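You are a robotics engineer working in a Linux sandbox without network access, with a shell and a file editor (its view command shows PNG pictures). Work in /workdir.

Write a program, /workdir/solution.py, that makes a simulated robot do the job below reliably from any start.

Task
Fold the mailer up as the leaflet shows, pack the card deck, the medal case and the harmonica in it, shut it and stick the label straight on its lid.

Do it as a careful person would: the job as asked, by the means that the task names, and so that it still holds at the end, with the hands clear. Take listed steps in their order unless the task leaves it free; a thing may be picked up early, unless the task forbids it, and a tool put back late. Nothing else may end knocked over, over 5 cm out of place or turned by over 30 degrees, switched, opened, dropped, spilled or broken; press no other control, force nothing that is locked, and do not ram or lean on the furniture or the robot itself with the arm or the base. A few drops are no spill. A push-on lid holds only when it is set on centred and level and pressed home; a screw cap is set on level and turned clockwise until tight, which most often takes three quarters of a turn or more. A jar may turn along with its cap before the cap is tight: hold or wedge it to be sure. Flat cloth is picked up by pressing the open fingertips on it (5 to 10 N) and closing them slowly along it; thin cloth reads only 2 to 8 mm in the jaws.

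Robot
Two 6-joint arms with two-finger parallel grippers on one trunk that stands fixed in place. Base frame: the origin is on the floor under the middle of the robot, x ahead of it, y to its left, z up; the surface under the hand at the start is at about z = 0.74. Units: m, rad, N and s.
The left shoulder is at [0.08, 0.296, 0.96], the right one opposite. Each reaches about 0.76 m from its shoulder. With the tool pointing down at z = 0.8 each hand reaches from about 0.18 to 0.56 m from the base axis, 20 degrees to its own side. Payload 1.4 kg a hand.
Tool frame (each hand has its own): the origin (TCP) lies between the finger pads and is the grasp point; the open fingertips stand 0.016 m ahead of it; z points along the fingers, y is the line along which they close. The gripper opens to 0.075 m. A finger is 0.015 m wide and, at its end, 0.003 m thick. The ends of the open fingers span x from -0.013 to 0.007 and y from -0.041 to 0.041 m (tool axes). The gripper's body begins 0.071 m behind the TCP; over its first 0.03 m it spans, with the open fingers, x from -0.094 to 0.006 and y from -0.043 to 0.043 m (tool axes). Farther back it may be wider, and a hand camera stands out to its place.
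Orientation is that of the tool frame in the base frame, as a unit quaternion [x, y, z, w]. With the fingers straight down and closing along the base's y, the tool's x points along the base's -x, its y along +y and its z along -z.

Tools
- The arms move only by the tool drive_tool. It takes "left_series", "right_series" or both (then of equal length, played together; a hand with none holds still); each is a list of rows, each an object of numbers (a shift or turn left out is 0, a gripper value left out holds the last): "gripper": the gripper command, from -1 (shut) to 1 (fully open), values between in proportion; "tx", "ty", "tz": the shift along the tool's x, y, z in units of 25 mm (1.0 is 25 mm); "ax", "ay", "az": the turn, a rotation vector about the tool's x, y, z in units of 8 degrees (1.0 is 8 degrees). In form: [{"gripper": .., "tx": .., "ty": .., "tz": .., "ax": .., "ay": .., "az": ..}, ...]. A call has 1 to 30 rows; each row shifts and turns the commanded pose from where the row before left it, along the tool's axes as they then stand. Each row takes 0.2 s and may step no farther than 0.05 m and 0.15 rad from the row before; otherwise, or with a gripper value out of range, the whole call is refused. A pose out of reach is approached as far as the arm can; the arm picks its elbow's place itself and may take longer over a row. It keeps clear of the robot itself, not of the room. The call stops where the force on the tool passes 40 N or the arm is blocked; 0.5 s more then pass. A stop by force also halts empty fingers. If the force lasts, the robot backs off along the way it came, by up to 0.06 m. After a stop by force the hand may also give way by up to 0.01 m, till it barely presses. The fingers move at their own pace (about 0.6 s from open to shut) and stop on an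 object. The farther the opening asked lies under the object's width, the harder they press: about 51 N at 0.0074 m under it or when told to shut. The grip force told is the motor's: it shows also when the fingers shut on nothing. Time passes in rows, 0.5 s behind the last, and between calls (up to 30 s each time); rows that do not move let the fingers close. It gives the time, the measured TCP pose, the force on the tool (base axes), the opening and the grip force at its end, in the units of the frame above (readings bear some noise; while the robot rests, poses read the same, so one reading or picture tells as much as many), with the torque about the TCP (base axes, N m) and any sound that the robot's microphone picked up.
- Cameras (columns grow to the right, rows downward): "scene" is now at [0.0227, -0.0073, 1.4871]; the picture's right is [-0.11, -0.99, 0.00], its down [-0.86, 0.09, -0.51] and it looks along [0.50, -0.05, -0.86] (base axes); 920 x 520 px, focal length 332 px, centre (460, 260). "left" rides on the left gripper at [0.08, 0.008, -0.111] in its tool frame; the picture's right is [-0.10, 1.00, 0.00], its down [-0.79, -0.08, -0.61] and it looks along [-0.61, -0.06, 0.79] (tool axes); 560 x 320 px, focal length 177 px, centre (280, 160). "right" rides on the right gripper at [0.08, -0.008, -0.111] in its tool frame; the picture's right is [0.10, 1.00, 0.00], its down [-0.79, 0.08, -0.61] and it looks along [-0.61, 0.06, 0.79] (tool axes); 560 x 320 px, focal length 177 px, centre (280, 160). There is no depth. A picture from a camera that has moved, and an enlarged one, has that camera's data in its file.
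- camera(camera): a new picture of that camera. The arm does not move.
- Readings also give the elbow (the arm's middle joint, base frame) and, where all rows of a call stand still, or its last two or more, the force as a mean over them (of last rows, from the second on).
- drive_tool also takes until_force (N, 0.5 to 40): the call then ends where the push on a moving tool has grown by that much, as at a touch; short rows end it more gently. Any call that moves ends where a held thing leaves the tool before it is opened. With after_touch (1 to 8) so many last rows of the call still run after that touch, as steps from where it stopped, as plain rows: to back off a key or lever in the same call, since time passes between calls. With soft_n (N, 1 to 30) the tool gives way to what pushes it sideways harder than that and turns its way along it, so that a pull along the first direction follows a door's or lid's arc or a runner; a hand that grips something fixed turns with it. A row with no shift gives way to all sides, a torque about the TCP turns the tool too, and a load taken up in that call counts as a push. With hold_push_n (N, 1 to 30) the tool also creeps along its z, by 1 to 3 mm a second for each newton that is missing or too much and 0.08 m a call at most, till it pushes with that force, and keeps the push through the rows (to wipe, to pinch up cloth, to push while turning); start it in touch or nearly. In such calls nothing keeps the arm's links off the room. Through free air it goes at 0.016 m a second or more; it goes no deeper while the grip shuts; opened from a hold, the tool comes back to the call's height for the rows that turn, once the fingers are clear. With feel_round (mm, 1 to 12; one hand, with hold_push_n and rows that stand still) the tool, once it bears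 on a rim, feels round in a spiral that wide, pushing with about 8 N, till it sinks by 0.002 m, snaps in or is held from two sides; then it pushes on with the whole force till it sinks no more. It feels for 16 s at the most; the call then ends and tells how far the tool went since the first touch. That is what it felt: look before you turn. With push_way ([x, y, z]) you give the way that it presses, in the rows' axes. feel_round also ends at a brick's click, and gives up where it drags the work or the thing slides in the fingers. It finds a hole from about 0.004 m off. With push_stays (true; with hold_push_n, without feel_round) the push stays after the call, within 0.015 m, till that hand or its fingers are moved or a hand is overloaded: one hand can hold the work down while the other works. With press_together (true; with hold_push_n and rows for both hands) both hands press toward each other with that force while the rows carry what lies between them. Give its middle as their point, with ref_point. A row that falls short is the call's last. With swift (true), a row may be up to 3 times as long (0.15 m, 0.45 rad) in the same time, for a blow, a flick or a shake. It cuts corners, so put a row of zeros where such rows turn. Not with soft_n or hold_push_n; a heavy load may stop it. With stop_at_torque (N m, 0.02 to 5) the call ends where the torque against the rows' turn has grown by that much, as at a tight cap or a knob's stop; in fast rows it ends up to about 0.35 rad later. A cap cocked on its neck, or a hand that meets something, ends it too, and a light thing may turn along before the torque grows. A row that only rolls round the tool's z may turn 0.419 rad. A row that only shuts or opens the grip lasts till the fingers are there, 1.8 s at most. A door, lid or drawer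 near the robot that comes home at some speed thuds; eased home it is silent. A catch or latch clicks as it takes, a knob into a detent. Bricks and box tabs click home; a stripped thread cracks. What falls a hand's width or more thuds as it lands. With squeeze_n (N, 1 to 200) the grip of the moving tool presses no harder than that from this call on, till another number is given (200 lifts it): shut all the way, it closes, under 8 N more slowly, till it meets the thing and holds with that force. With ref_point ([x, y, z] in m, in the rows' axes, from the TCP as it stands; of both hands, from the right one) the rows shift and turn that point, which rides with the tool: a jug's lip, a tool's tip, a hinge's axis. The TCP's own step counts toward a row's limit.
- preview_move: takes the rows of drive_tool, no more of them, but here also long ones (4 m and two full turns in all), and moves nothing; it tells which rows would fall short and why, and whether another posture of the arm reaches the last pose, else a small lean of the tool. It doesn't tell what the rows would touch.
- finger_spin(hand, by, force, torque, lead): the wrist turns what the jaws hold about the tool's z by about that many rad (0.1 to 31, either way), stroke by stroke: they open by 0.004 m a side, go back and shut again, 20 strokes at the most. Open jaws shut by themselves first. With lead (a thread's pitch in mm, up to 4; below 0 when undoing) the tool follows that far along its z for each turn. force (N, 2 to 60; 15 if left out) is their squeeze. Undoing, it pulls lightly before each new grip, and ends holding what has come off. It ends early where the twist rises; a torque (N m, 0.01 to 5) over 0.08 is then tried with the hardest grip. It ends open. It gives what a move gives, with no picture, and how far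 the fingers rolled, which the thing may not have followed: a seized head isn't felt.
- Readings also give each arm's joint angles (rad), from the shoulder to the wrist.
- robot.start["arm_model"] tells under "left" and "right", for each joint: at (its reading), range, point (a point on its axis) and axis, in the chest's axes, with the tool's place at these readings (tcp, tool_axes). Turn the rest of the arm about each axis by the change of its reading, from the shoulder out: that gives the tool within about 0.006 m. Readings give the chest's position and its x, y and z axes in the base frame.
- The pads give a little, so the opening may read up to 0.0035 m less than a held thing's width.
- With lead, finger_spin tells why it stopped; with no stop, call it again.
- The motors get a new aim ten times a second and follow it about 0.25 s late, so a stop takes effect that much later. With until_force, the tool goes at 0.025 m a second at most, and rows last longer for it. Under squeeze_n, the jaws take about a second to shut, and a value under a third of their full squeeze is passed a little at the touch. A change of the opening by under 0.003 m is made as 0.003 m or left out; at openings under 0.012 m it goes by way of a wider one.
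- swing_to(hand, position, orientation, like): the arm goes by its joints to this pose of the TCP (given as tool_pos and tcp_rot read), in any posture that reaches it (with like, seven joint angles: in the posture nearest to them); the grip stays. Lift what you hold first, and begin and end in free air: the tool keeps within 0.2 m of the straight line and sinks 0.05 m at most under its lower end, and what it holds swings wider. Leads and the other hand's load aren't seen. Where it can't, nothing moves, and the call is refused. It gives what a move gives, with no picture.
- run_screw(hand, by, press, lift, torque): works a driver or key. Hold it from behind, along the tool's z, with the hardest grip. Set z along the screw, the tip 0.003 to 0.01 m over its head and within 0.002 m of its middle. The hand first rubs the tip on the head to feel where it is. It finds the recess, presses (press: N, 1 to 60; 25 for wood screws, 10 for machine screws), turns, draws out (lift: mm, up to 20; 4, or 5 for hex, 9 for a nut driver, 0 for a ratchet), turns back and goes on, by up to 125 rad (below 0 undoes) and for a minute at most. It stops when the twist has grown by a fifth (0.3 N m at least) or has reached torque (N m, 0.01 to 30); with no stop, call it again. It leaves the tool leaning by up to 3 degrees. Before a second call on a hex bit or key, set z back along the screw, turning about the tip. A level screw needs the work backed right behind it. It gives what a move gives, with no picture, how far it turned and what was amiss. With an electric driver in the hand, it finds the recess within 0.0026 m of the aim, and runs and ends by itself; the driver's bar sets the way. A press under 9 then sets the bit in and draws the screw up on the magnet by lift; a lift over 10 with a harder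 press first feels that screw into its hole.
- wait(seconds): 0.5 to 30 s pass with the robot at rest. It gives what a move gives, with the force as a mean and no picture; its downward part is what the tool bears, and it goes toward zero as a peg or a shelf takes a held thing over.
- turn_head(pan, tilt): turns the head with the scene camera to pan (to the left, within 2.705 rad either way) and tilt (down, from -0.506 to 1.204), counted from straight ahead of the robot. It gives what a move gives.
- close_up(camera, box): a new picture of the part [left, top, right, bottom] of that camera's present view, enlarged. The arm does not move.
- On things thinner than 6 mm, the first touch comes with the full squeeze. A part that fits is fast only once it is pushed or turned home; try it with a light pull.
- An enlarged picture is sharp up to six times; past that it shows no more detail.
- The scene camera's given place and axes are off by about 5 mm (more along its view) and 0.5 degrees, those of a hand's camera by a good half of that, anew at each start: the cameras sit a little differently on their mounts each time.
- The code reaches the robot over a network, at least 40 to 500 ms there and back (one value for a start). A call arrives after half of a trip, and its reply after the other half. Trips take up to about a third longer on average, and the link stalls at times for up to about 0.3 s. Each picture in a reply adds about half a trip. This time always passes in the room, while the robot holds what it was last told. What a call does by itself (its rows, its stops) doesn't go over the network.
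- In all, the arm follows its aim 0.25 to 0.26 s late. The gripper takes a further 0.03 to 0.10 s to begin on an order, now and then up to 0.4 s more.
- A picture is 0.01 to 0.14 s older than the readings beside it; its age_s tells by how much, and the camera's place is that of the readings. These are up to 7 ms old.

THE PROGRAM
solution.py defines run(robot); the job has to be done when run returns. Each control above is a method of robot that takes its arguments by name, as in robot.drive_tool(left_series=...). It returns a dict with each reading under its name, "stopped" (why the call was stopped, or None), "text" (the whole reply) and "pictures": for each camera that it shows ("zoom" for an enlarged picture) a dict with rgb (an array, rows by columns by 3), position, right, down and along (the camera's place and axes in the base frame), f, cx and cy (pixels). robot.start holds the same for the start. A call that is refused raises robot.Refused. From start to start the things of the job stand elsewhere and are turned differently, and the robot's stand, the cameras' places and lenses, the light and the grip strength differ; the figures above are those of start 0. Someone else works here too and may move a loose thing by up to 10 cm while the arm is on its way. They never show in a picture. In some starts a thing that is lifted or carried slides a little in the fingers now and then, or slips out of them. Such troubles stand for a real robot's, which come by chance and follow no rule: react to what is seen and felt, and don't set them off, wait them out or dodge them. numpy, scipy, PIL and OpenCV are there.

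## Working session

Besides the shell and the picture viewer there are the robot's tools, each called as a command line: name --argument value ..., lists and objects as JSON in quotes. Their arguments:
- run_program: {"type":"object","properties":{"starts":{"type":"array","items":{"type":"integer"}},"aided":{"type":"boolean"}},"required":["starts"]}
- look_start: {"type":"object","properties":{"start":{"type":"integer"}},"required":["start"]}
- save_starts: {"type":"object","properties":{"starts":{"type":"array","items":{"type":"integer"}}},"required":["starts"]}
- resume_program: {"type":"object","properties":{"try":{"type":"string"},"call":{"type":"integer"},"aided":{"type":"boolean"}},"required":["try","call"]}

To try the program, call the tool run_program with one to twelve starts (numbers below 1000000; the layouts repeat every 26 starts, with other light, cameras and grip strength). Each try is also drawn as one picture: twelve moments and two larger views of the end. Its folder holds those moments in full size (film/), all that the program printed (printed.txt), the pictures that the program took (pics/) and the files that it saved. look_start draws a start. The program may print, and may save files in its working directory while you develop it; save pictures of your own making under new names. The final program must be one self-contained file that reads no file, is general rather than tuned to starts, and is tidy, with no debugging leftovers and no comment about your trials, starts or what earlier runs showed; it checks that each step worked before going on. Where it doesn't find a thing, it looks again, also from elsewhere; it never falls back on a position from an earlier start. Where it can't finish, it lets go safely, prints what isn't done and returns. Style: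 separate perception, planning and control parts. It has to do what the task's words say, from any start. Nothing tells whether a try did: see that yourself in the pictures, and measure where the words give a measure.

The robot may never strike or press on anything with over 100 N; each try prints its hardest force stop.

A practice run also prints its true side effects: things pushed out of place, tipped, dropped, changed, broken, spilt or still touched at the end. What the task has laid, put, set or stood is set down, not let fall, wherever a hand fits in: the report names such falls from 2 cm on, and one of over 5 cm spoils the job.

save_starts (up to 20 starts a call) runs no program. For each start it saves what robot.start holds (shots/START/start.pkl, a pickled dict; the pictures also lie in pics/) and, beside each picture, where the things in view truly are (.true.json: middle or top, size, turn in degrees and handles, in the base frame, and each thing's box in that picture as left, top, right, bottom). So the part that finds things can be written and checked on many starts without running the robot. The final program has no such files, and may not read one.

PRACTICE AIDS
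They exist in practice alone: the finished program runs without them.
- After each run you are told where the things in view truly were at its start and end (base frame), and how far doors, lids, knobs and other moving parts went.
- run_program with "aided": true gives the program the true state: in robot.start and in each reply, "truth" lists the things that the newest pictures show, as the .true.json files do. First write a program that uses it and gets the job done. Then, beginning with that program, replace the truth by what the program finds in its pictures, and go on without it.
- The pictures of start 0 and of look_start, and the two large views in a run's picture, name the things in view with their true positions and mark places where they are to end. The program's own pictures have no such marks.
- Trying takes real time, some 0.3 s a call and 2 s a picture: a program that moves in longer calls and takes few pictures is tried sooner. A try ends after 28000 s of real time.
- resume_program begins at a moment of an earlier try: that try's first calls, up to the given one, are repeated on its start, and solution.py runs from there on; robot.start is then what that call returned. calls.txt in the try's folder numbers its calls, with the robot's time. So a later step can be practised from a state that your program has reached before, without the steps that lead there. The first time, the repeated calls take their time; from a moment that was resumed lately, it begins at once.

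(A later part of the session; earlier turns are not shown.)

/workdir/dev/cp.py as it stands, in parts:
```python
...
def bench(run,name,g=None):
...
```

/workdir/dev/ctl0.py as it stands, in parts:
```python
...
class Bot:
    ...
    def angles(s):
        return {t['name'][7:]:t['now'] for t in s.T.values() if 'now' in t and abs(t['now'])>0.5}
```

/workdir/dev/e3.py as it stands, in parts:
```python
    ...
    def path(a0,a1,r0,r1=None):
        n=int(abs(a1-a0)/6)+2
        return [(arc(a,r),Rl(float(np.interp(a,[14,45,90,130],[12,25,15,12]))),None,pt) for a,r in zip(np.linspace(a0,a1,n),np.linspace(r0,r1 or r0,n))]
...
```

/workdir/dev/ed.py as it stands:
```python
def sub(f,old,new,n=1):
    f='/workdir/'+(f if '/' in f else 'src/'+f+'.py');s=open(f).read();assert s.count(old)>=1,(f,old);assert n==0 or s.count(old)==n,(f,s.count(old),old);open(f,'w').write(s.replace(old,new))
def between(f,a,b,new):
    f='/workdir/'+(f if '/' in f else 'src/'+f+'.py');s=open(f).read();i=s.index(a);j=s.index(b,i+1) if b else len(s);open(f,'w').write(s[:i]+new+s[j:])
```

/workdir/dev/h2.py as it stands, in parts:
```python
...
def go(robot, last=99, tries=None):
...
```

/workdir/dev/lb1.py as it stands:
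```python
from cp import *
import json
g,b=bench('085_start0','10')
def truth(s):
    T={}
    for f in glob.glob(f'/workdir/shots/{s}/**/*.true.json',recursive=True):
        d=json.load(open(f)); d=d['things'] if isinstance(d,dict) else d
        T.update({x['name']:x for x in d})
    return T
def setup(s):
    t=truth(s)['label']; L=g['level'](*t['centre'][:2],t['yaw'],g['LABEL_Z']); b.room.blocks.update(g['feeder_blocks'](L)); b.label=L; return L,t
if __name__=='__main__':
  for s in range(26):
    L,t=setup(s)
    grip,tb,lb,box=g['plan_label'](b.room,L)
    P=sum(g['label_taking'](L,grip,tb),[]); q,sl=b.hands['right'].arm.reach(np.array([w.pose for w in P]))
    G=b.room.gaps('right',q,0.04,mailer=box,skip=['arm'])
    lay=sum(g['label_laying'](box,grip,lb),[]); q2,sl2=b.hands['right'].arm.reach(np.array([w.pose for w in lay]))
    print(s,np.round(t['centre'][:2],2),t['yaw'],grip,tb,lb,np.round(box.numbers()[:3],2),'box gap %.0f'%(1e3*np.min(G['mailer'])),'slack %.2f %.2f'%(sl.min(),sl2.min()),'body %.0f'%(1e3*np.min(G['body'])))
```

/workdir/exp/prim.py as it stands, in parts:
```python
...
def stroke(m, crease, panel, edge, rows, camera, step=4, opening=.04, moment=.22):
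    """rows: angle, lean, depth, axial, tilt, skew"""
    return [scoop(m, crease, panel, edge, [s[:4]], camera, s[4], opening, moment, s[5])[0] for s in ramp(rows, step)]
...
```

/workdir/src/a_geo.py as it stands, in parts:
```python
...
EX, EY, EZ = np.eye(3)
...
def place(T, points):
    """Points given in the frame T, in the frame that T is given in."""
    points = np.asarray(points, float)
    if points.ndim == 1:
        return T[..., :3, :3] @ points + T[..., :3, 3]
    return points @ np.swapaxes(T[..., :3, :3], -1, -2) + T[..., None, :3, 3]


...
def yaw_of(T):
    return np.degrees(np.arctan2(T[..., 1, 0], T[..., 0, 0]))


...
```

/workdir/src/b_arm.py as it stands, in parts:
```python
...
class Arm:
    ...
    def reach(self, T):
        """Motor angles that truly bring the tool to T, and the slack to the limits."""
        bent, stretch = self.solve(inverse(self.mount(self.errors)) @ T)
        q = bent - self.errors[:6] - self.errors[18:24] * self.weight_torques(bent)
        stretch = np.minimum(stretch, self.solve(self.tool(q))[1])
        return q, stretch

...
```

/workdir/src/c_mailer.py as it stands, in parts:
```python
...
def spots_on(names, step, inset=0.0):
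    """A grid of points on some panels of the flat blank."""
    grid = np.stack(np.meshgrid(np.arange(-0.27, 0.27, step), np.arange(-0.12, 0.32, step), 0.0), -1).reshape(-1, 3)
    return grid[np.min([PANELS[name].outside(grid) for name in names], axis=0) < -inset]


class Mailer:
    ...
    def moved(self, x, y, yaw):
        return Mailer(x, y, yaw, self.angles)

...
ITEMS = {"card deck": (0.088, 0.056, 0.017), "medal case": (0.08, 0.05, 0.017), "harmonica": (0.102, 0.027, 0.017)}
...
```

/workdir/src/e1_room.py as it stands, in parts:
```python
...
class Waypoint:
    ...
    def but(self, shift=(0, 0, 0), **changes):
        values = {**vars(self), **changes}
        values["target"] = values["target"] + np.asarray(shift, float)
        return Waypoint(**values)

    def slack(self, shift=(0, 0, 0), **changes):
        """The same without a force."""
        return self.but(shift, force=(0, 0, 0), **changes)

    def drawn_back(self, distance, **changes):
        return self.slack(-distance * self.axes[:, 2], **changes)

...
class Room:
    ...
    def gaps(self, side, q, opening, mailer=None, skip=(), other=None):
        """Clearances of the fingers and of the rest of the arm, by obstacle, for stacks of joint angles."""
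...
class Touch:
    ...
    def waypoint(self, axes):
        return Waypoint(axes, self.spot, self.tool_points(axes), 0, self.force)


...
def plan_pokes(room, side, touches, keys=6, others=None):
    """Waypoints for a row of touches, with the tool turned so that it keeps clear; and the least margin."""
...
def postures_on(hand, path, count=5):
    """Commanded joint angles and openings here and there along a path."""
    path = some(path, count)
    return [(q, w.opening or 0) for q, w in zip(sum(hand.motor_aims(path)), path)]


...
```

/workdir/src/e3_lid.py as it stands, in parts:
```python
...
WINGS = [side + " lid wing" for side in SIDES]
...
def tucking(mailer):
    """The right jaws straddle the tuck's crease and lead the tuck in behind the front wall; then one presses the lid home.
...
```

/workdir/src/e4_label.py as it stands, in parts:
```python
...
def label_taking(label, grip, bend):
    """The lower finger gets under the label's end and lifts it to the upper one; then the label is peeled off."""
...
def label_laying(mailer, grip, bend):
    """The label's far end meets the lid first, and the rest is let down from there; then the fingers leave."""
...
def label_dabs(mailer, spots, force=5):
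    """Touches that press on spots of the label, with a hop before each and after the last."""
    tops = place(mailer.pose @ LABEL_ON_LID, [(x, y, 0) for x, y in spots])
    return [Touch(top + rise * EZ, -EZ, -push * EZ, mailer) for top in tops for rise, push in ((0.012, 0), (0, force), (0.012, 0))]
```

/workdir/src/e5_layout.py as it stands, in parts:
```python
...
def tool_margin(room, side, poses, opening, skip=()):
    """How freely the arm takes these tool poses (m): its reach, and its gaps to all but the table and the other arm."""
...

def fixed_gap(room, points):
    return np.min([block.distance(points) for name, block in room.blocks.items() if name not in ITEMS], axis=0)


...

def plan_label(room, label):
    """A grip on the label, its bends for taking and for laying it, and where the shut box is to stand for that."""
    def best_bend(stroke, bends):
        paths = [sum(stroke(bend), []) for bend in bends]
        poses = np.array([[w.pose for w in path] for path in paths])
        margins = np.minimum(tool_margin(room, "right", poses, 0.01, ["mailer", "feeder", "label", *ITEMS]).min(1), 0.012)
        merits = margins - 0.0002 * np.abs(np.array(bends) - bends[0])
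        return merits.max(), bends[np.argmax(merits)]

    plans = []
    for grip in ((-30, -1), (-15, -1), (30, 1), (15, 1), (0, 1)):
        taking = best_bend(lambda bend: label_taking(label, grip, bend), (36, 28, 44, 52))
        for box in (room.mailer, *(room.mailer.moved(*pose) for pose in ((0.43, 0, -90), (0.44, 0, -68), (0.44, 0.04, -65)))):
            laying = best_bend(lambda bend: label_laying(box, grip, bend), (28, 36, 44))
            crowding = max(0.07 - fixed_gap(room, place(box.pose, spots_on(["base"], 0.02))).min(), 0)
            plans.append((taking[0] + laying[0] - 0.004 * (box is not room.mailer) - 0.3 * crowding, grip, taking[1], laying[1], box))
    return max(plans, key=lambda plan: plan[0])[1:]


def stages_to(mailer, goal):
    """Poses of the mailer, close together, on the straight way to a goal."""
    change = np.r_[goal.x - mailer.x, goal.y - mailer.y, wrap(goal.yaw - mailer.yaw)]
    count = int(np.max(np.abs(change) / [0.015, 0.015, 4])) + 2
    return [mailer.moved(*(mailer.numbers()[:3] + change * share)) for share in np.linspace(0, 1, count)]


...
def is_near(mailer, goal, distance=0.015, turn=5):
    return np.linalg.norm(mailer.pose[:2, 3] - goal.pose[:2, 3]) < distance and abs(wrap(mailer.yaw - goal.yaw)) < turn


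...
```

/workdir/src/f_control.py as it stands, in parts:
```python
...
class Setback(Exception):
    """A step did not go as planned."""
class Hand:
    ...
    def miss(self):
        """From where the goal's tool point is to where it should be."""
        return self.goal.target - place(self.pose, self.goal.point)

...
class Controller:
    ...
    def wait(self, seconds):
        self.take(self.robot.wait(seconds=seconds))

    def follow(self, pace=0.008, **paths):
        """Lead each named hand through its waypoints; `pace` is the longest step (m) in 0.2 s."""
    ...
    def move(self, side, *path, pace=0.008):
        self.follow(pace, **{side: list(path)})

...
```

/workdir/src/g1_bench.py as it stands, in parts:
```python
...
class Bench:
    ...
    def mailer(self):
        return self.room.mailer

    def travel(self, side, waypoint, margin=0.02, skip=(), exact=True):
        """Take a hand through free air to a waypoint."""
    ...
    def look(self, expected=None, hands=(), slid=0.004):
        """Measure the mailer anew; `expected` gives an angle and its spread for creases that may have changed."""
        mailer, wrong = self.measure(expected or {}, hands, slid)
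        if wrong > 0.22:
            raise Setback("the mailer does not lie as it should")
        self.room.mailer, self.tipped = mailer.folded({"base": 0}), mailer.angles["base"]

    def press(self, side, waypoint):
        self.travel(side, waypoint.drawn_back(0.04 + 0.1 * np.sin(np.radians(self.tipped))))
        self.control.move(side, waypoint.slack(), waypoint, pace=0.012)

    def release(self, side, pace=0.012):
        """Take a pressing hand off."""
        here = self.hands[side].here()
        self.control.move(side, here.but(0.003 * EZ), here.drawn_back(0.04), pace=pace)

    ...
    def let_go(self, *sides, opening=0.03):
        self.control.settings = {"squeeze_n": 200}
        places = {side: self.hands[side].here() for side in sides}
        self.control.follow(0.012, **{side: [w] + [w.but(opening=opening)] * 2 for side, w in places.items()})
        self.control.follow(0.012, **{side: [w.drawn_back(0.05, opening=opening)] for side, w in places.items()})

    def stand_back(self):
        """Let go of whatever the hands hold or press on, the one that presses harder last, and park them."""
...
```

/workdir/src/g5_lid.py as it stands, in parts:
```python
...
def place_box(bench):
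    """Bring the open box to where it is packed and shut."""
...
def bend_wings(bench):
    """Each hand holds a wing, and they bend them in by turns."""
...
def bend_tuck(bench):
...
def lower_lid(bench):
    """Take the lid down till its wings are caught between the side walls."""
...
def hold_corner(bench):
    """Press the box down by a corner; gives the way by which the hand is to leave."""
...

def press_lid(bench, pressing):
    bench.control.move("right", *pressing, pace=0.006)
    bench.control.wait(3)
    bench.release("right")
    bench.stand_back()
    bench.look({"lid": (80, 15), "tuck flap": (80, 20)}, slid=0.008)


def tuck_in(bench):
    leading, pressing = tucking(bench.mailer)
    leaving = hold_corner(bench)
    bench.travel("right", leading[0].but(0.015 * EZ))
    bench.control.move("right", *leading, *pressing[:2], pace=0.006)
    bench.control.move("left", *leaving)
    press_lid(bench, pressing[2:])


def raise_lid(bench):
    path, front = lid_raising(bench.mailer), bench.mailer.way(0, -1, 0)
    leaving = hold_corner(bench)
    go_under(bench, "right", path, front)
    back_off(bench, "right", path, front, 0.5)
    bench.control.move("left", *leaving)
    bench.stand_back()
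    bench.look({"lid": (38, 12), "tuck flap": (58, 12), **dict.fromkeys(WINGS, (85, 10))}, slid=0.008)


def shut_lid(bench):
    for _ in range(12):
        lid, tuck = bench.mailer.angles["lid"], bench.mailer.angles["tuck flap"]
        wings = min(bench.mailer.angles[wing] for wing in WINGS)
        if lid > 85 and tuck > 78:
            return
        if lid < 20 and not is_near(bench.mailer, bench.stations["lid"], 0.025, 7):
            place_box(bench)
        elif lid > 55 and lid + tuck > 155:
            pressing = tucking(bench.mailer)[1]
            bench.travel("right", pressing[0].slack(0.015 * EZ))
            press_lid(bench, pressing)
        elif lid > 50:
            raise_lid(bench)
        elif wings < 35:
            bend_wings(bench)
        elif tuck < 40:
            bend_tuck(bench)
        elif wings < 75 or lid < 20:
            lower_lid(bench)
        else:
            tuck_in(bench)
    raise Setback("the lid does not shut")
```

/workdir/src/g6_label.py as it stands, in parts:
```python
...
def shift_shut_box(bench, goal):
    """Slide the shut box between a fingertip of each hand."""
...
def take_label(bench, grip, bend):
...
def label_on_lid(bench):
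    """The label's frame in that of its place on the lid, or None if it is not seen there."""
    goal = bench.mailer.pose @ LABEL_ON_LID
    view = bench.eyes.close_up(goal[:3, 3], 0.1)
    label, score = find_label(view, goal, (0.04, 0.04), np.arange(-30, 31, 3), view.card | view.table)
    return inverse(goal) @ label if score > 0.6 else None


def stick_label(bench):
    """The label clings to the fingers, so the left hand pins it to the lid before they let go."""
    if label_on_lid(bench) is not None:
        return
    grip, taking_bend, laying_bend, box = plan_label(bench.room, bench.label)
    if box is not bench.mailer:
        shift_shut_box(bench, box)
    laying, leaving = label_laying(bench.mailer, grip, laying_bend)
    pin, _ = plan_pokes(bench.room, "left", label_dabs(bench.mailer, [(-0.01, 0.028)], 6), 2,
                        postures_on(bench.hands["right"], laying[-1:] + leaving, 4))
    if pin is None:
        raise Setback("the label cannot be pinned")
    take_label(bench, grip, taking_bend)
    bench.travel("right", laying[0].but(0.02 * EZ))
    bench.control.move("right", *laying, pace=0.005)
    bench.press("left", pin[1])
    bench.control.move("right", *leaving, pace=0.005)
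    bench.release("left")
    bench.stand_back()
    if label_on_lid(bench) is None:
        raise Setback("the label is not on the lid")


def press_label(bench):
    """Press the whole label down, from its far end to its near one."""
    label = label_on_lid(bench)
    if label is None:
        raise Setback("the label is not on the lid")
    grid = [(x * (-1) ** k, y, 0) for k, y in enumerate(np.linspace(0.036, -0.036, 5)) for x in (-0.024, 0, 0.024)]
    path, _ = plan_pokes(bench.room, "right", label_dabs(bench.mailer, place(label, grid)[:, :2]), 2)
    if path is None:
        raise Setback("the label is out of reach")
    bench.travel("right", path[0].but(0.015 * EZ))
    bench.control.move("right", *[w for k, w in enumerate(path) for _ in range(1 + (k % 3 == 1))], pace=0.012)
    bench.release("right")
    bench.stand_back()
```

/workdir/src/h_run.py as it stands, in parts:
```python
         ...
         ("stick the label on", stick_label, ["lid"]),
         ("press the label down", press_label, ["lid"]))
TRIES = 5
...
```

```bash
cd /workdir && cat > /tmp/e2.py <<'EOF'
import sys; sys.path.insert(0,'dev')
from ed import *
between('e5_layout','def plan_label','def stages_to','''LABEL_GRIPS = ((-30, -1), (-15, -1), (30, 1), (15, 1), (0, 1))
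LABEL_STATIONS = ((0.43, 0, -90), (0.43, 0.05, -85), (0.44, 0, -68), (0.44, 0.04, -65), (0.44, 0.09, -65))


def plan_label(room, label, boxes):
    """A grip on the label, its bends for taking and for laying it, and the best of some poses of the shut box for that."""
    def best_bend(stroke, bends):
        poses = np.array([[w.pose for w in sum(stroke(bend), [])] for bend in bends])
        margins = np.minimum(tool_margin(room, "right", poses, 0.01, ["mailer", "feeder", "label", *ITEMS]).min(1), 0.012)
        merits = margins - 0.0002 * np.abs(np.array(bends) - bends[0])
        return merits.max(), bends[np.argmax(merits)], room.hands["right"].arm.reach(poses[np.argmax(merits)])[0]

    plans = []
    for grip in LABEL_GRIPS:
        taking, taking_bend, postures = best_bend(lambda bend: label_taking(label, grip, bend), (36, 28, 44, 52))
        for box in boxes:
            laying, laying_bend, _ = best_bend(lambda bend: label_laying(box, grip, bend), (28, 36, 44))
            crowding = max(0.07 - fixed_gap(room, place(box.pose, spots_on(["base"], 0.02))).min(), 0)
            crowding += max(0.035 - np.min(room.gaps("right", postures, 0.04, box, ["arm"])["mailer"]), 0)
            plans.append((taking + laying - 0.004 * (box is not room.mailer) - 0.3 * crowding, grip, taking_bend, laying_bend, box))
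    return max(plans, key=lambda plan: plan[0])[1:]


''')
between('g6_label','def stick_label','def press_label','''def make_ready_for_label(bench):
    """Shift the shut box till the label can be both taken and laid on it; gives the grip and the two bends."""
    for stations in (LABEL_STATIONS, LABEL_STATIONS, ()):
        *way, box = plan_label(bench.room, bench.label, [bench.mailer] + [bench.mailer.moved(*pose) for pose in stations])
        if box is bench.mailer:
            return way
        shift_shut_box(bench, box)


def plan_laying(bench, grip, bend):
    """The right hand's strokes that lay the label and leave it, and the left hand's press that pins it meanwhile."""
    laying, leaving = label_laying(bench.mailer, grip, bend)
    pin, _ = plan_pokes(bench.room, "left", label_dabs(bench.mailer, [(-0.01, 0.028)], 6), 2,
                        postures_on(bench.hands["right"], laying[-1:] + leaving, 4))
    if pin is None:
        raise Setback("the label cannot be pinned")
    return laying, leaving, pin[1]


def stick_label(bench):
    """The label clings to the fingers, so the left hand pins it to the lid before they let go."""
    if label_on_lid(bench) is not None:
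        return
    grip, taking_bend, laying_bend = make_ready_for_label(bench)
    laying, leaving, pin = plan_laying(bench, grip, laying_bend)
    take_label(bench, grip, taking_bend)
    with suppress(Setback):
        bench.look(slid=0.008)
        laying, leaving, pin = plan_laying(bench, grip, laying_bend)
    bench.travel("right", laying[0].but(0.02 * EZ))
    bench.control.move("right", *laying, pace=0.005)
    bench.press("left", pin)
    bench.control.move("right", *leaving, pace=0.005)
    bench.release("left")
    bench.stand_back()
    bench.look(slid=0.008)
    if label_on_lid(bench) is None:
        raise Setback("the label is not on the lid")


''')
sub('g1_bench','''        self.control.follow(0.012, **{side: [w.drawn_back(0.05, opening=opening)] for side, w in places.items()})
''','''        self.control.follow(0.012, **{side: [way_out(self.hands[side].arm, w.but(opening=opening))] for side, w in places.items()})
''')
sub('e5_layout','''def fixed_gap(''','''def way_out(arm, waypoint):
    """The waypoint drawn back along the fingers or, where the arm does not reach so far, more upward."""
    choices = [waypoint.drawn_back(0.05 - rise).but(rise * EZ) for rise in (0, 0.025, 0.05)]
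    return choices[np.argmax(np.minimum(arm.reach(np.array([w.pose for w in choices]))[1], 0.03))]


def fixed_gap(''')
EOF
python3 /tmp/e2.py; cd dev; sed -i "s/g\['plan_label'\](b.room,L)/g['plan_label'](b.room,L,[b.mailer]+[b.mailer.moved(*p) for p in g['LABEL_STATIONS']])/" lb1.py; python3 lb1.py | awk '$1==0||$1==8||$1==10||$1==21||$1==25||$1==16||$1==11||$1==2'; cat ../src/d5_eyes.py; sed -n 1,60p ../src/d2_track.py
```

```text
0 [ 0.49 -0.24] -114.0 (30, 1) 36 28 [  0.44   0.   -68.  ] box gap 81 slack 0.23 0.47 body 24
2 [ 0.56 -0.47] -71.0 (15, 1) 36 28 [  0.44   0.   -68.  ] box gap 250 slack 0.60 0.38 body 54
8 [ 0.57 -0.25] -86.0 (-15, -1) 36 44 [  0.43  -0.   -93.79] box gap 38 slack 0.68 0.62 body 89
10 [ 0.45 -0.2 ] -107.0 (-15, -1) 36 36 [  0.44   0.09 -65.  ] box gap 40 slack 0.59 0.77 body 44
11 [ 0.63 -0.38] -52.0 (0, 1) 36 28 [  0.44   0.04 -65.  ] box gap 257 slack 0.56 0.34 body 49
16 [ 0.35 -0.39] -72.0 (30, 1) 52 28 [  0.44   0.   -68.  ] box gap 228 slack 0.28 0.47 body 5
21 [ 0.62 -0.18] -99.0 (30, 1) 36 28 [  0.44   0.   -68.  ] box gap 81 slack 0.35 0.47 body 76
25 [ 0.39 -0.28] -92.0 (-15, -1) 44 44 [  0.43  -0.   -93.79] box gap 65 slack 0.35 0.62 body 15


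# ======================================================================
# Perception: the cameras
# ======================================================================

class Eyes:
    """Takes pictures, and keeps what is known about the cameras."""

    def __init__(self, robot, hands):
        self.robot, self.hands = robot, hands
        first = {name: View(picture) for name, picture in robot.start["pictures"].items()}
        self.tints = {name: view.tint for name, view in first.items()}
        self.mounts = {side: inverse(hands[side].read_pose) @ first[side].stated for side in SIDES}
        self.scene = first["scene"]
        self.scene_correction = np.eye(4)

    def overview(self):
        picture = self.robot.camera(camera="scene")["pictures"]["scene"]
        self.scene = View(picture, self.scene_correction, self.tints["scene"])
        return self.scene

    def close_up(self, points, border):
        """An enlarged view from the head that holds the points and a border (m) around them."""
        size, pixels = self.scene.size, self.scene.pixels(np.reshape(points, (-1, 3)))
        extent = np.ptp(pixels, axis=0) + 2 * border * self.scene.scale(np.reshape(points, (-1, 3)).mean(0))
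        extent = size * np.clip(np.max(extent / size), 1 / 7, 1)
        corner = np.clip((pixels.min(0) + pixels.max(0) - extent) / 2, 0, size - extent)
        reply = self.robot.close_up(camera="scene", box=np.r_[corner, corner + extent].astype(int).tolist())
        return View(reply["pictures"]["zoom"], self.scene_correction, self.tints["scene"])

    def from_hand(self, side):
        hand = self.hands[side]
        correction = camera_correction(hand.arm, hand.q, self.mounts[side], hand.arm.errors)
        picture = self.robot.camera(camera=side)["pictures"][side]
        return View(picture, correction, self.tints[side])


# ======================================================================
# Perception: the shape of the mailer
# ======================================================================

PANEL_CORNERS = np.array([panel.corners[np.minimum(np.arange(8), len(panel.corners) - 1)] for panel in PANELS.values()])


def lineage(name):
    return [name] + lineage(PANELS[name].parent) if name else []


FINE_SPREAD = np.array([0.004, 0.004, 2.5] + [6] * len(CREASES))
LEAST = np.array([-np.inf] * 3 + [{None: 0, "base": -3}.get(PANELS[name].parent, -45) for name in CREASES])
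CARRIES = np.array([[crease in lineage(name) for crease in CREASES] for name in PANELS])


def stacked_frames(numbers):
    return np.stack(list(Mailer.of(numbers).frames().values()), -3)


def nearness(frames, eye, rays):
    """For rays from the eye, one over the multiple of the ray at which it first meets the card; else 0."""
    corners = place(frames, PANEL_CORNERS) - eye
    heights = dot(corners[..., 0, :], frames[..., :3, 2])[..., None] + 1e-9
    sides = np.cross(corners, np.roll(corners, -1, -2)) * np.sign(heights)[..., None]
    planes = np.concatenate([(frames[..., :3, 2] / heights)[..., None, :], sides], -2).swapaxes(-2, -3)
    planes = planes.reshape(*planes.shape[:-3], -1, 3).astype(np.float32)
    values = planes @ np.swapaxes(rays, -1, -2).astype(np.float32)
    values = values.reshape(*values.shape[:-2], 9, len(PANELS), -1)
    return np.where(values[..., 1:, :, :].min(-3) >= 0, values[..., 0, :, :], 0).max(-2)


class Evidence:
    """What one view says about the mailer: where edges run, and where card or table shows."""

    def __init__(self, view, middle):
        self.view = view
        millimetre = float(view.scale(middle)) / 1000
        blur = max(0.8 * millimetre, 0.8)
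        known = view.known(max(2.5 * millimetre, 2.5))
        tensor = 0
        for image, gain in ((view.light, 1.0), (view.cardness, 0.4)):
            smooth = cv2.GaussianBlur(image, (0, 0), blur) * gain * 2.5 * blur
            dx, dy = (cv2.Sobel(smooth, cv2.CV_32F, *order) / 8 for order in ((1, 0), (0, 1)))
            tensor = tensor + np.dstack([dx * dx, dx * dy, dy * dy]) * known[..., None]
        self.sharp = np.dstack([cv2.GaussianBlur(tensor, (0, 0), blur), known])
        capped = tensor / (1 + (tensor[..., :1] + tensor[..., 2:]) / 0.04)
        self.soft = np.dstack([cv2.GaussianBlur(capped, (0, 0), 3 * blur) * 2, known])
        self.cell = max(round(7 * millimetre), 4)
        step = max(round(10 * millimetre), 8)
        rows, columns = np.nonzero((view.card | view.table)[::step, ::step] & (known[::step, ::step] > 0))
        rays = view.rays(np.c_[columns, rows] * float(step))
        near = np.linalg.norm(np.cross(unit(rays), middle - view.eye), axis=1) < 0.33
        self.rays, self.is_card = rays[near], view.card[rows * step, columns * step][near]

    def rims(self, frames):
        """The rims' points, the ways across them, how much each one counts and how well its flutes show."""
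        T = frames[..., RIM.panel, :3, :]
```

```bash
cd /workdir && sed -n 44,70p runs/085_start21/log.txt | cut -c1-170; grep -hE "STOP.*force" runs/08[0-5]_start*/log.txt | cut -c1-100; cat src/e3_lid.py | sed -n 50,101p
```

```text
  LOOK 96 0.424 0.048 -42.8 e+9,-0,+0.2 w0.02 BW=-0(-0) LID=0
    99 flick_up l at(-108 243 -5) miss(1 -1 3) F(-0 -0 -2) w50
   100 flick_up l at(-102 228 -4) miss(-2 6 -1) F(2 -6 -0) w50
   101 flick_up l at(-100 184 103) miss(-2 5 5) F(2 -6 -1) w50
   102 flick_up l at(-117 238 111) miss(3 -2 0) F(0 -0 0) w50
  LOOK 104 0.424 0.048 -42.8 e+10,-1,+0.2 w0.03 BW=6(7) LID=-0(-2)
   105 release r at(-17 0 33) miss(1 0 1) F(0 -0 1) w0
  plan_hold  right F16 o0 m25
   109 press r at(32 -103 -1) miss(-2 5 3) F(-0 0 -16) w0
   112 go_under l at(-105 224 -3) miss(1 0 1) F(1 0 -1) w40
   114 go_under l at(-104 38 251) miss(-0 -0 -0) F(-0 -1 1) w40
   115 back_off l at(-105 202 171) miss(1 -0 1) F(0 0 0) w40
   117 release r at(29 -93 59) miss(1 0 0) F(0 0 1) w0
  LOOK 119 0.424 0.049 -42.8 e+9,-0,+0.2 w0.04 B=7 FW=11(13) BW=9(9)
  plan_hold  right F18 o0 m25
   TEXT 122 stopped in row 7 (right hand): the force on the tool passed its limit at 40 N (the readings are from after the stop); the commanded pose is now the measured o
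   STOP 122 stopped in row 7 (right hand): the force on the tool passed its limit at 40 N (the readings are from after the stop); the commanded pose is now the measured o
  SETBACK 124 a move was stopped: stopped in row 7 (right hand): the force on the tool passed its limit at 40 N (the readings are from after the stop); the commanded pose
   125 let_go r at(18 -28 2) miss(1 -0 0) F(0 0 -1) w15
   126 let_go r at(15 -52 45) miss(0 -0 0) F(0 -1 1) w15
  LOOK 132 0.425 0.048 -42.5 e+9,+0,+0.5 w0.04 B=9 FW=9 BW=9 LID=0
  LOOK 133 0.425 0.048 -42.6 e+9,+0,+0.4 w0.04 B=9 FW=9 BW=9 LID=0
  LOOK 134 0.425 0.048 -42.6 e+9,+0,+0.4 w0.04 B=9 FW=9 BW=9 LID=0
  LOOK 135 0.425 0.048 -42.6 e+9,+0,+0.4 w0.04 B=9 FW=9 BW=9 LID=0
  plan_hold  right F16 o0 m25
   139 press r at(29 -103 -1) miss(1 5 3) F(-0 1 -17) w0
   142 go_under l at(-104 228 9) miss(0 -9 1) F(1 -1 -1) w40
   STOP 91 stopped in row 15 (left hand): the force on the tool passed its limit at 40 N (the readin
   STOP 122 stopped in row 7 (right hand): the force on the tool passed its limit at 40 N (the readi
    return path


def corner_hold(mailer):
    """The left hand's fingers on the top of the left wall, by the front corner."""
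    inward = mailer.way(1, 0, 0)
    return Waypoint(aimed(leaning(inward, 40), inward), mailer.point(-0.096, -0.05, 0.0755), (-0.007, 0, 0.013), 0, -9 * EZ)


def tucking(mailer):
    """The right jaws straddle the tuck's crease and lead the tuck in behind the front wall; then one presses the lid home.

    Rows: progress, angles of the lid and of the tuck, gap of the rear finger, drive on the lid."""
    lid, tuck, front = mailer.angles["lid"], mailer.angles["tuck flap"], mailer.way(0, -1, 0)
    over = max(lid + 8, 40)
    rows = [(-5, lid, tuck - 12, 0.004, 0), (5, lid, tuck + 5, 0.007, 0), (30, lid + 5, 98, 0.008, 0),
            (50, over, 121, 0.004, 1), (60, over + 6, 121, 0, 4), (80, 66, 121, 0, 5.5), (85, 67, 119, 0, 6)]

    def straddling(across):
        return aimed(np.cross(mailer.way(1, 0, 0), across), mailer.way(1, 0, 0)) @ turned(EY, -32)

    leading, pressing = [], []
    for _, down, bent, gap, drive in ramp(rows, 5):
        frames = mailer.folded({"lid": down, "tuck flap": bent}).frames()
        tip = place(frames["tuck flap"], [0, 0.289, -CARD / 2])
        span = tip - place(frames["lid"], [0, 0.215, -CARD / 2 - gap])
        axes, opening = straddling(front if span[2] > 0 else unit(span)), min(np.linalg.norm(span), WIDE_OPEN)
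        force = frames["tuck flap"][:3, 2] * 4.8 * np.clip((bent - tuck) / (121 - tuck), 0, 1) + frames["lid"][:3, 2] * drive
        leading.append(Waypoint(axes, tip, fingertip(axes, front, opening) + CORNER, opening, force))
    for down, opening, force in ((67, 0.055, 5.5), (70, 0.07, 5), (75, 0.07, 5), (82, 0.07, 5), (90, 0.07, 7)):
        axes, tip = straddling(front), place(mailer.folded({"lid": down}).frames()["lid"], [0, 0.215, -CARD / 2])
        pressing.append(Waypoint(axes, tip, fingertip(axes, -front, opening) + CORNER, opening, -force * EZ))
    return leading, pressing


def lid_raising(mailer):
    """The shut fingers get under the edge of a tuck that has missed the box, and raise the lid by it."""
    back, path = mailer.way(0, 1, 0), []
    for share in np.linspace(0, 1, 8):
        T = mailer.folded({"lid": mailer.angles["lid"] * (1 - share) + 20 * share}).frames()["tuck flap"]
        lean = min(36 + 60 * share, 60)
        axes = hand_axes(back, lean, mailer.way(1, 0, 0), 28)
        tip = place(T, [0, 0.3135, CARD / 2 + 0.005 * (share == 0)]) + 0.02 * leaning(back, lean)
        path.append(Waypoint(axes, tip, fingertip(axes, back, 0.006) + CORNER, 0, 1.5 * EZ * min(3 * share, 1)))
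    return path


def lid_work(mailer):
    bent = mailer.folded({**dict.fromkeys(WINGS, 50), "tuck flap": 66, "lid": -8})
    return ([(side, wing_crank(mailer, side)) for side in SIDES] + [(side, lid_carry(bent, side)) for side in SIDES]
            + [("right", tuck_crank(mailer)), ("left", [wall_pinch(mailer, "left")]), ("left", [corner_hold(mailer)]),
               ("right", sum(tucking(bent.folded({"lid": 36})), []))])
```

```bash
cd /workdir && cat > /tmp/e3.py <<'EOF'
import sys; sys.path.insert(0,'dev')
from ed import *
between('g5_lid','def press_lid','def raise_lid','''def press_lid(bench, pressing):
    """Press the lid down; tells whether it both feels and looks shut."""
    bench.control.move("right", *pressing, pace=0.006)
    bench.control.wait(3)
    down = bench.hands["right"].miss()[2] > -0.002
    bench.release("right")
    bench.stand_back()
    bench.look({"lid": (80, 15), "tuck flap": (80, 20)}, slid=0.008)
    return down and bench.mailer.angles["lid"] > 85 and bench.mailer.angles["tuck flap"] > 78


def tuck_in(bench):
    leading, pressing = tucking(bench.mailer)
    leaving = hold_corner(bench)
    bench.travel("right", leading[0].but(0.015 * EZ))
    bench.control.move("right", *leading, *pressing[:2], pace=0.006)
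    bench.control.move("left", *leaving)
    return press_lid(bench, pressing[2:])


def press_lid_again(bench):
    pressing = tucking(bench.mailer)[1]
    bench.travel("right", pressing[0].slack(0.015 * EZ))
    return press_lid(bench, pressing)


''')
between('g5_lid','def shut_lid',None,'''def shut_lid(bench):
    """Do whatever the lid, its wings and its tuck need next, till the lid is home."""
    presses = 0
    for _ in range(12):
        lid, tuck = bench.mailer.angles["lid"], bench.mailer.angles["tuck flap"]
        wings = min(bench.mailer.angles[wing] for wing in WINGS)
        if lid < 20 and not is_near(bench.mailer, bench.stations["lid"], 0.025, 7):
            place_box(bench)
        elif lid > 55 and lid + tuck > 155 and presses < 2:
            presses += 1
            if press_lid_again(bench):
                return
        elif lid > 50:
            presses = 0
            raise_lid(bench)
        elif wings < 35:
            bend_wings(bench)
        elif tuck < 40:
            bend_tuck(bench)
        elif wings < 75 or lid < 20:
            lower_lid(bench)
        elif tuck_in(bench):
            return
    raise Setback("the lid does not shut")
''')
open('src/g6_label.py','a').write('''

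def check_label(bench):
    bench.look(slid=0.008)
    label = label_on_lid(bench)
    if label is None or abs(yaw_of(label)) > 5 or np.linalg.norm(label[:2, 3]) > 0.015:
        raise Setback("the label is not straight in its place")
''')
sub('h_run','''         ("press the label down", press_label, ["lid"]))''','''         ("press the label down", press_label, ["lid"]),
         ("have the label straight", check_label, ["lid"]))''')
EOF
python3 /tmp/e3.py; dev/mk dbg+all; timeout 500 python3 dev/dry.py "[0,10,21]" "GAVE|FAILED|File|Error|DONE|plan_label"
```

```text
DONE 12
0 rows 3563 t31 plan_label  (30, 1) 36 28 (0.44 0.00 -68.00)|plan_label  (30, 1) 36 28 (0.44 0.00 -68.00)
DONE 12
10 rows 3667 t38 plan_label  (-15, -1) 36 36 (0.44 0.09 -65.00)|plan_label  (-15, -1) 36 36 (0.44 0.09 -65.00)
DONE 12
21 rows 3365 t35 plan_label  (30, 1) 36 28 (0.44 0.00 -68.00)|plan_label  (30, 1) 36 28 (0.44 0.00 -68.00)
```

```bash
cd /workdir && dev/mk dbg+t2
```

```text
(no output)
```

run_program --starts '[57,64,67,70,72,74,75,76,62,77,52,73]' --aided true

```text
start 57: the program ran to its end; ended at 1500 s after 575 calls; force stops 0; side effects: none; picture: runs/086_start57/film.png
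truly, at the start (base frame, m): mailer middle [0.394, -0.143, 0.741], turned -57.0 degrees; card deck middle [0.334, 0.297, 0.748], turned 21.0 degrees; mailer inside top [0.397, -0.141, 0.743], turned -57.0 degrees; medal case middle [0.5, 0.208, 0.748], turned -28.0 degrees; harmonica middle [0.305, -0.477, 0.748], turned 169.0 degrees; label middle [0.611, -0.356, 0.815], turned -108.0 degrees; mailer right front ear middle [0.38, -0.296, 0.741], turned to -0.0 degrees (shut 90.0, open 0.0); mailer left inner wall middle [0.278, 0.037, 0.741], turned to 0.0 degrees (shut 90.0, open 0.0); mailer left wall top middle [0.3, 0.004, 0.741], turned to 0.0 degrees (shut 90.0, open 0.0); mailer left outer wall middle [0.321, -0.029, 0.741], turned to -0.0 degrees (shut 90.0, open 0.0); mailer right outer wall middle [0.466, -0.257, 0.741], turned to -0.0 degrees (shut 90.0, open 0.0); mailer front wall middle [0.313, -0.194, 0.741], turned to -0.0 degrees (shut 90.0, open 0.0); mailer right wall top middle [0.488, -0.291, 0.741], turned to 0.0 degrees (shut 90.0, open 0.0); mailer left back ear middle [0.408, 0.01, 0.741], turned to 0.0 degrees (shut 90.0, open 0.0); mailer right inner wall middle [0.509, -0.324, 0.741], turned to 0.0 degrees (shut 90.0, open 0.0); mailer left front ear middle [0.249, -0.092, 0.741], turned to -0.0 degrees (shut 90.0, open 0.0)
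truly, at the end (base frame, m): mailer middle [0.435, 0.001, 0.741], turned -93.0 degrees; medal case middle [0.436, 0.0, 0.768], turned -3.0 degrees; harmonica middle [0.437, -0.003, 0.785], turned -79.0 degrees; label middle [0.434, -0.022, 0.814], turned -91.0 degrees; mailer right wall top middle [0.43, -0.094, 0.815], turned to 80.7 degrees (shut 90.0, open 0.0); mailer right front ear middle [0.398, -0.093, 0.777], turned to 89.5 degrees (shut 90.0, open 0.0); mailer left front ear middle [0.407, 0.097, 0.777], turned to 89.5 degrees (shut 90.0, open 0.0); mailer left wall top middle [0.44, 0.096, 0.814], turned to 93.8 degrees (shut 90.0, open 0.0); mailer right outer wall middle [0.43, -0.098, 0.778], turned to 89.7 degrees (shut 90.0, open 0.0); mailer right inner wall middle [0.431, -0.091, 0.78], turned to 98.7 degrees (shut 90.0, open 0.0); mailer right lid wing middle [0.433, -0.087, 0.785], turned to 89.2 degrees (shut 90.0, open 0.0); mailer left outer wall middle [0.44, 0.099, 0.778], turned to 89.6 degrees (shut 90.0, open 0.0); mailer left inner wall middle [0.439, 0.092, 0.778], turned to 85.6 degrees (shut 90.0, open 0.0); mailer left lid wing middle [0.441, 0.088, 0.785], turned to 89.2 degrees (shut 90.0, open 0.0); mailer front wall middle [0.376, 0.003, 0.778], turned to 89.4 degrees (shut 90.0, open 0.0); mailer tuck flap middle [0.379, 0.003, 0.777], turned to 88.2 degrees (shut 90.0, open 0.0)
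truly, parts that move: mailer right front ear turns from 90 (shut) to 0 (open) degrees: -0 at the start, -5.3 to 145.5 on the way, 89.5 at the end; mailer left inner wall turns from 90 (shut) to 0 (open) degrees: 0 at the start, -1.6 to 107.7 on the way, 85.6 at the end; mailer left wall top turns from 90 (shut) to 0 (open) degrees: 0 at the start, 0 to 99.4 on the way, 93.8 at the end; mailer left outer wall turns from 90 (shut) to 0 (open) degrees: -0 at the start, -0 to 90.2 on the way, 89.6 at the end; mailer right outer wall turns from 90 (shut) to 0 (open) degrees: -0 at the start, -0.2 to 90.9 on the way, 89.7 at the end; mailer front wall turns from 90 (shut) to 0 (open) degrees: -0 at the start, -0 to 137.5 on the way, 89.4 at the end; mailer right wall top turns from 90 (shut) to 0 (open) degrees: 0 at the start, -0.2 to 81 on the way, 80.7 at the end; mailer left back ear turns from 90 (shut) to 0 (open) degrees: 0 at the start, -14.2 to 136.6 on the way, 89.5 at the end
DONE 12

start 64: the program ran to its end; ended at 1329 s after 524 calls; force stops 0; side effects: none; picture: runs/086_start64/film.png
truly, at the start (base frame, m): mailer middle [0.41, 0.033, 0.741], turned -87.0 degrees; card deck middle [0.47, 0.441, 0.748], turned -139.0 degrees; mailer inside top [0.414, 0.033, 0.743], turned -87.0 degrees; medal case middle [0.597, 0.334, 0.748], turned -174.0 degrees; harmonica middle [0.296, -0.266, 0.748], turned -151.0 degrees; label middle [0.524, -0.319, 0.815], turned -88.0 degrees; mailer right front ear middle [0.321, -0.093, 0.741], turned to -0.0 degrees (shut 90.0, open 0.0); mailer left front ear middle [0.31, 0.15, 0.741], turned to -0.0 degrees (shut 90.0, open 0.0); mailer left wall top middle [0.402, 0.208, 0.741],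 turned to 0.0 degrees (shut 90.0, open 0.0); mailer left outer wall middle [0.403, 0.168, 0.741], turned to -0.0 degrees (shut 90.0, open 0.0); mailer left inner wall middle [0.4, 0.247, 0.741], turned to 0.0 degrees (shut 90.0, open 0.0); mailer right outer wall middle [0.416, -0.102, 0.741], turned to -0.0 degrees (shut 90.0, open 0.0); mailer front wall middle [0.315, 0.029, 0.741], turned to -0.0 degrees (shut 90.0, open 0.0); mailer right wall top middle [0.418, -0.142, 0.741], turned to 0.0 degrees (shut 90.0, open 0.0); mailer right inner wall middle [0.42, -0.181, 0.741], turned to 0.0 degrees (shut 90.0, open 0.0); mailer left back ear middle [0.498, 0.159, 0.741], turned to 0.0 degrees (shut 90.0, open 0.0)
truly, at the end (base frame, m): mailer middle [0.428, -0.001, 0.741], turned -93.0 degrees; medal case middle [0.428, -0.001, 0.768], turned 175.0 degrees; harmonica middle [0.43, -0.001, 0.785], turned -93.0 degrees; label middle [0.426, -0.023, 0.814], turned -94.0 degrees; mailer right wall top middle [0.422, -0.096, 0.814], turned to 93.9 degrees (shut 90.0, open 0.0); mailer right front ear middle [0.389, -0.094, 0.777], turned to 89.5 degrees (shut 90.0, open 0.0); mailer left front ear middle [0.401, 0.096, 0.777], turned to 89.5 degrees (shut 90.0, open 0.0); mailer right outer wall middle [0.422, -0.1, 0.778], turned to 89.6 degrees (shut 90.0, open 0.0); mailer left wall top middle [0.434, 0.094, 0.814], turned to 93.8 degrees (shut 90.0, open 0.0); mailer right inner wall middle [0.422, -0.092, 0.778], turned to 85.5 degrees (shut 90.0, open 0.0); mailer right lid wing middle [0.424, -0.089, 0.785], turned to 89.2 degrees (shut 90.0, open 0.0); mailer left outer wall middle [0.434, 0.097, 0.778], turned to 89.6 degrees (shut 90.0, open 0.0); mailer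 left inner wall middle [0.433, 0.09, 0.778], turned to 85.6 degrees (shut 90.0, open 0.0); mailer left lid wing middle [0.435, 0.086, 0.785], turned to 89.2 degrees (shut 90.0, open 0.0); label feeder middle [0.562, -0.318, 0.777], turned -88.0 degrees; mailer front wall middle [0.368, 0.002, 0.778], turned to 89.4 degrees (shut 90.0, open 0.0)
truly, parts that move: mailer right front ear turns from 90 (shut) to 0 (open) degrees: -0 at the start, -5.5 to 143.7 on the way, 89.5 at the end; mailer left front ear turns from 90 (shut) to 0 (open) degrees: -0 at the start, -5.5 to 148.9 on the way, 89.5 at the end; mailer left wall top turns from 90 (shut) to 0 (open) degrees: 0 at the start, -0.1 to 99.4 on the way, 93.8 at the end; mailer left outer wall turns from 90 (shut) to 0 (open) degrees: -0 at the start, -0 to 90.3 on the way, 89.6 at the end; mailer left inner wall turns from 90 (shut) to 0 (open) degrees: 0 at the start, -0.1 to 106.1 on the way, 85.6 at the end; mailer right outer wall turns from 90 (shut) to 0 (open) degrees: -0 at the start, -0.2 to 90.3 on the way, 89.6 at the end; mailer front wall turns from 90 (shut) to 0 (open) degrees: -0 at the start, -0 to 137.6 on the way, 89.4 at the end; mailer right wall top turns from 90 (shut) to 0 (open) degrees: 0 at the start, -0.2 to 94.9 on the way, 93.9 at the end
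DONE 12

start 67: the program ran to its end; ended at 1599 s after 582 calls; force stops 1, the hardest at 40 N; side effects: keepsake label is still touched; picture: runs/086_start67/film.png
truly, at the start (base frame, m): mailer middle [0.418, -0.069, 0.741], turned 63.0 degrees; card deck middle [0.286, 0.422, 0.748], turned 114.0 degrees; mailer inside top [0.414, -0.068, 0.743], turned 63.0 degrees; medal case middle [0.652, 0.236, 0.748], turned -25.0 degrees; harmonica middle [0.238, -0.352, 0.748], turned 91.0 degrees; label middle [0.405, -0.368, 0.815], turned -105.0 degrees; mailer left outer wall middle [0.356, -0.189, 0.741], turned to -0.0 degrees (shut 90.0, open 0.0); mailer left wall top middle [0.337, -0.225, 0.741], turned to 0.0 degrees (shut 90.0, open 0.0); mailer left back ear middle [0.278, -0.134, 0.741], turned to 0.0 degrees (shut 90.0, open 0.0); mailer left inner wall middle [0.319, -0.26, 0.741], turned to 0.0 degrees (shut 90.0, open 0.0); mailer left front ear middle [0.446, -0.221, 0.741], turned to -0.0 degrees (shut 90.0, open 0.0); mailer back wall middle [0.333, -0.026, 0.741], turned to -0.0 degrees (shut 90.0, open 0.0); mailer front wall middle [0.502, -0.113, 0.741], turned to 0.0 degrees (shut 90.0, open 0.0); mailer left lid wing middle [0.197, -0.084, 0.741], turned to 0.0 degrees (shut 90.0, open 0.0); label feeder middle [0.442, -0.378, 0.777], turned -105.0 degrees; mailer lid middle [0.25, 0.018, 0.741], turned to -0.0 degrees (shut 90.0, open 0.0)
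truly, at the end (base frame, m): mailer middle [0.427, -0.008, 0.741], turned -94.0 degrees; medal case middle [0.426, -0.007, 0.768], turned -5.0 degrees; harmonica middle [0.43, -0.01, 0.785], turned -95.0 degrees; label middle [0.244, -0.321, 0.89], turned 150.0 degrees; label feeder middle [0.442, -0.378, 0.777], turned -105.0 degrees; mailer right wall top middle [0.42, -0.103, 0.815], turned to 86.4 degrees (shut 90.0, open 0.0); mailer right front ear middle [0.387, -0.1, 0.777], turned to 89.5 degrees (shut 90.0, open 0.0); mailer left front ear middle [0.402, 0.09, 0.777], turned to 89.5 degrees (shut 90.0, open 0.0); mailer left wall top middle [0.435, 0.087, 0.814], turned to 94.6 degrees (shut 90.0, open 0.0); mailer right outer wall middle [0.42, -0.106, 0.778], turned to 89.6 degrees (shut 90.0, open 0.0); mailer right inner wall middle [0.42, -0.099, 0.779], turned to 93.1 degrees (shut 90.0, open 0.0); mailer right lid wing middle [0.422, -0.095, 0.785], turned to 89.2 degrees (shut 90.0, open 0.0); mailer left outer wall middle [0.435, 0.091, 0.778], turned to 89.7 degrees (shut 90.0, open 0.0); mailer left inner wall middle [0.434, 0.083, 0.778], turned to 84.8 degrees (shut 90.0, open 0.0); mailer left lid wing middle [0.436, 0.079, 0.785], turned to 89.2 degrees (shut 90.0, open 0.0); mailer front wall middle [0.368, -0.003, 0.778], turned to 89.3 degrees (shut 90.0, open 0.0)
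truly, parts that move: mailer left outer wall turns from 90 (shut) to 0 (open) degrees: -0 at the start, -0 to 90.3 on the way, 89.7 at the end; mailer left wall top turns from 90 (shut) to 0 (open) degrees: 0 at the start, 0 to 99.4 on the way, 94.6 at the end; mailer left back ear turns from 90 (shut) to 0 (open) degrees: 0 at the start, -14.6 to 141.1 on the way, 89.5 at the end; mailer left inner wall turns from 90 (shut) to 0 (open) degrees: 0 at the start, 0 to 106.7 on the way, 84.8 at the end; mailer left front ear turns from 90 (shut) to 0 (open) degrees: -0 at the start, -5.3 to 143.8 on the way, 89.5 at the end; mailer back wall turns from 90 (shut) to 0 (open) degrees: -0 at the start, -0 to 143.1 on the way, 91 at the end; mailer front wall turns from 90 (shut) to 0 (open) degrees: 0 at the start, 0 to 137.5 on the way, 89.3 at the end; mailer left lid wing turns from 90 (shut) to 0 (open) degrees: 0 at the start, -1.4 to 97.9 on the way, 89.2 at the end
GAVE UP 10 not to be seen: label

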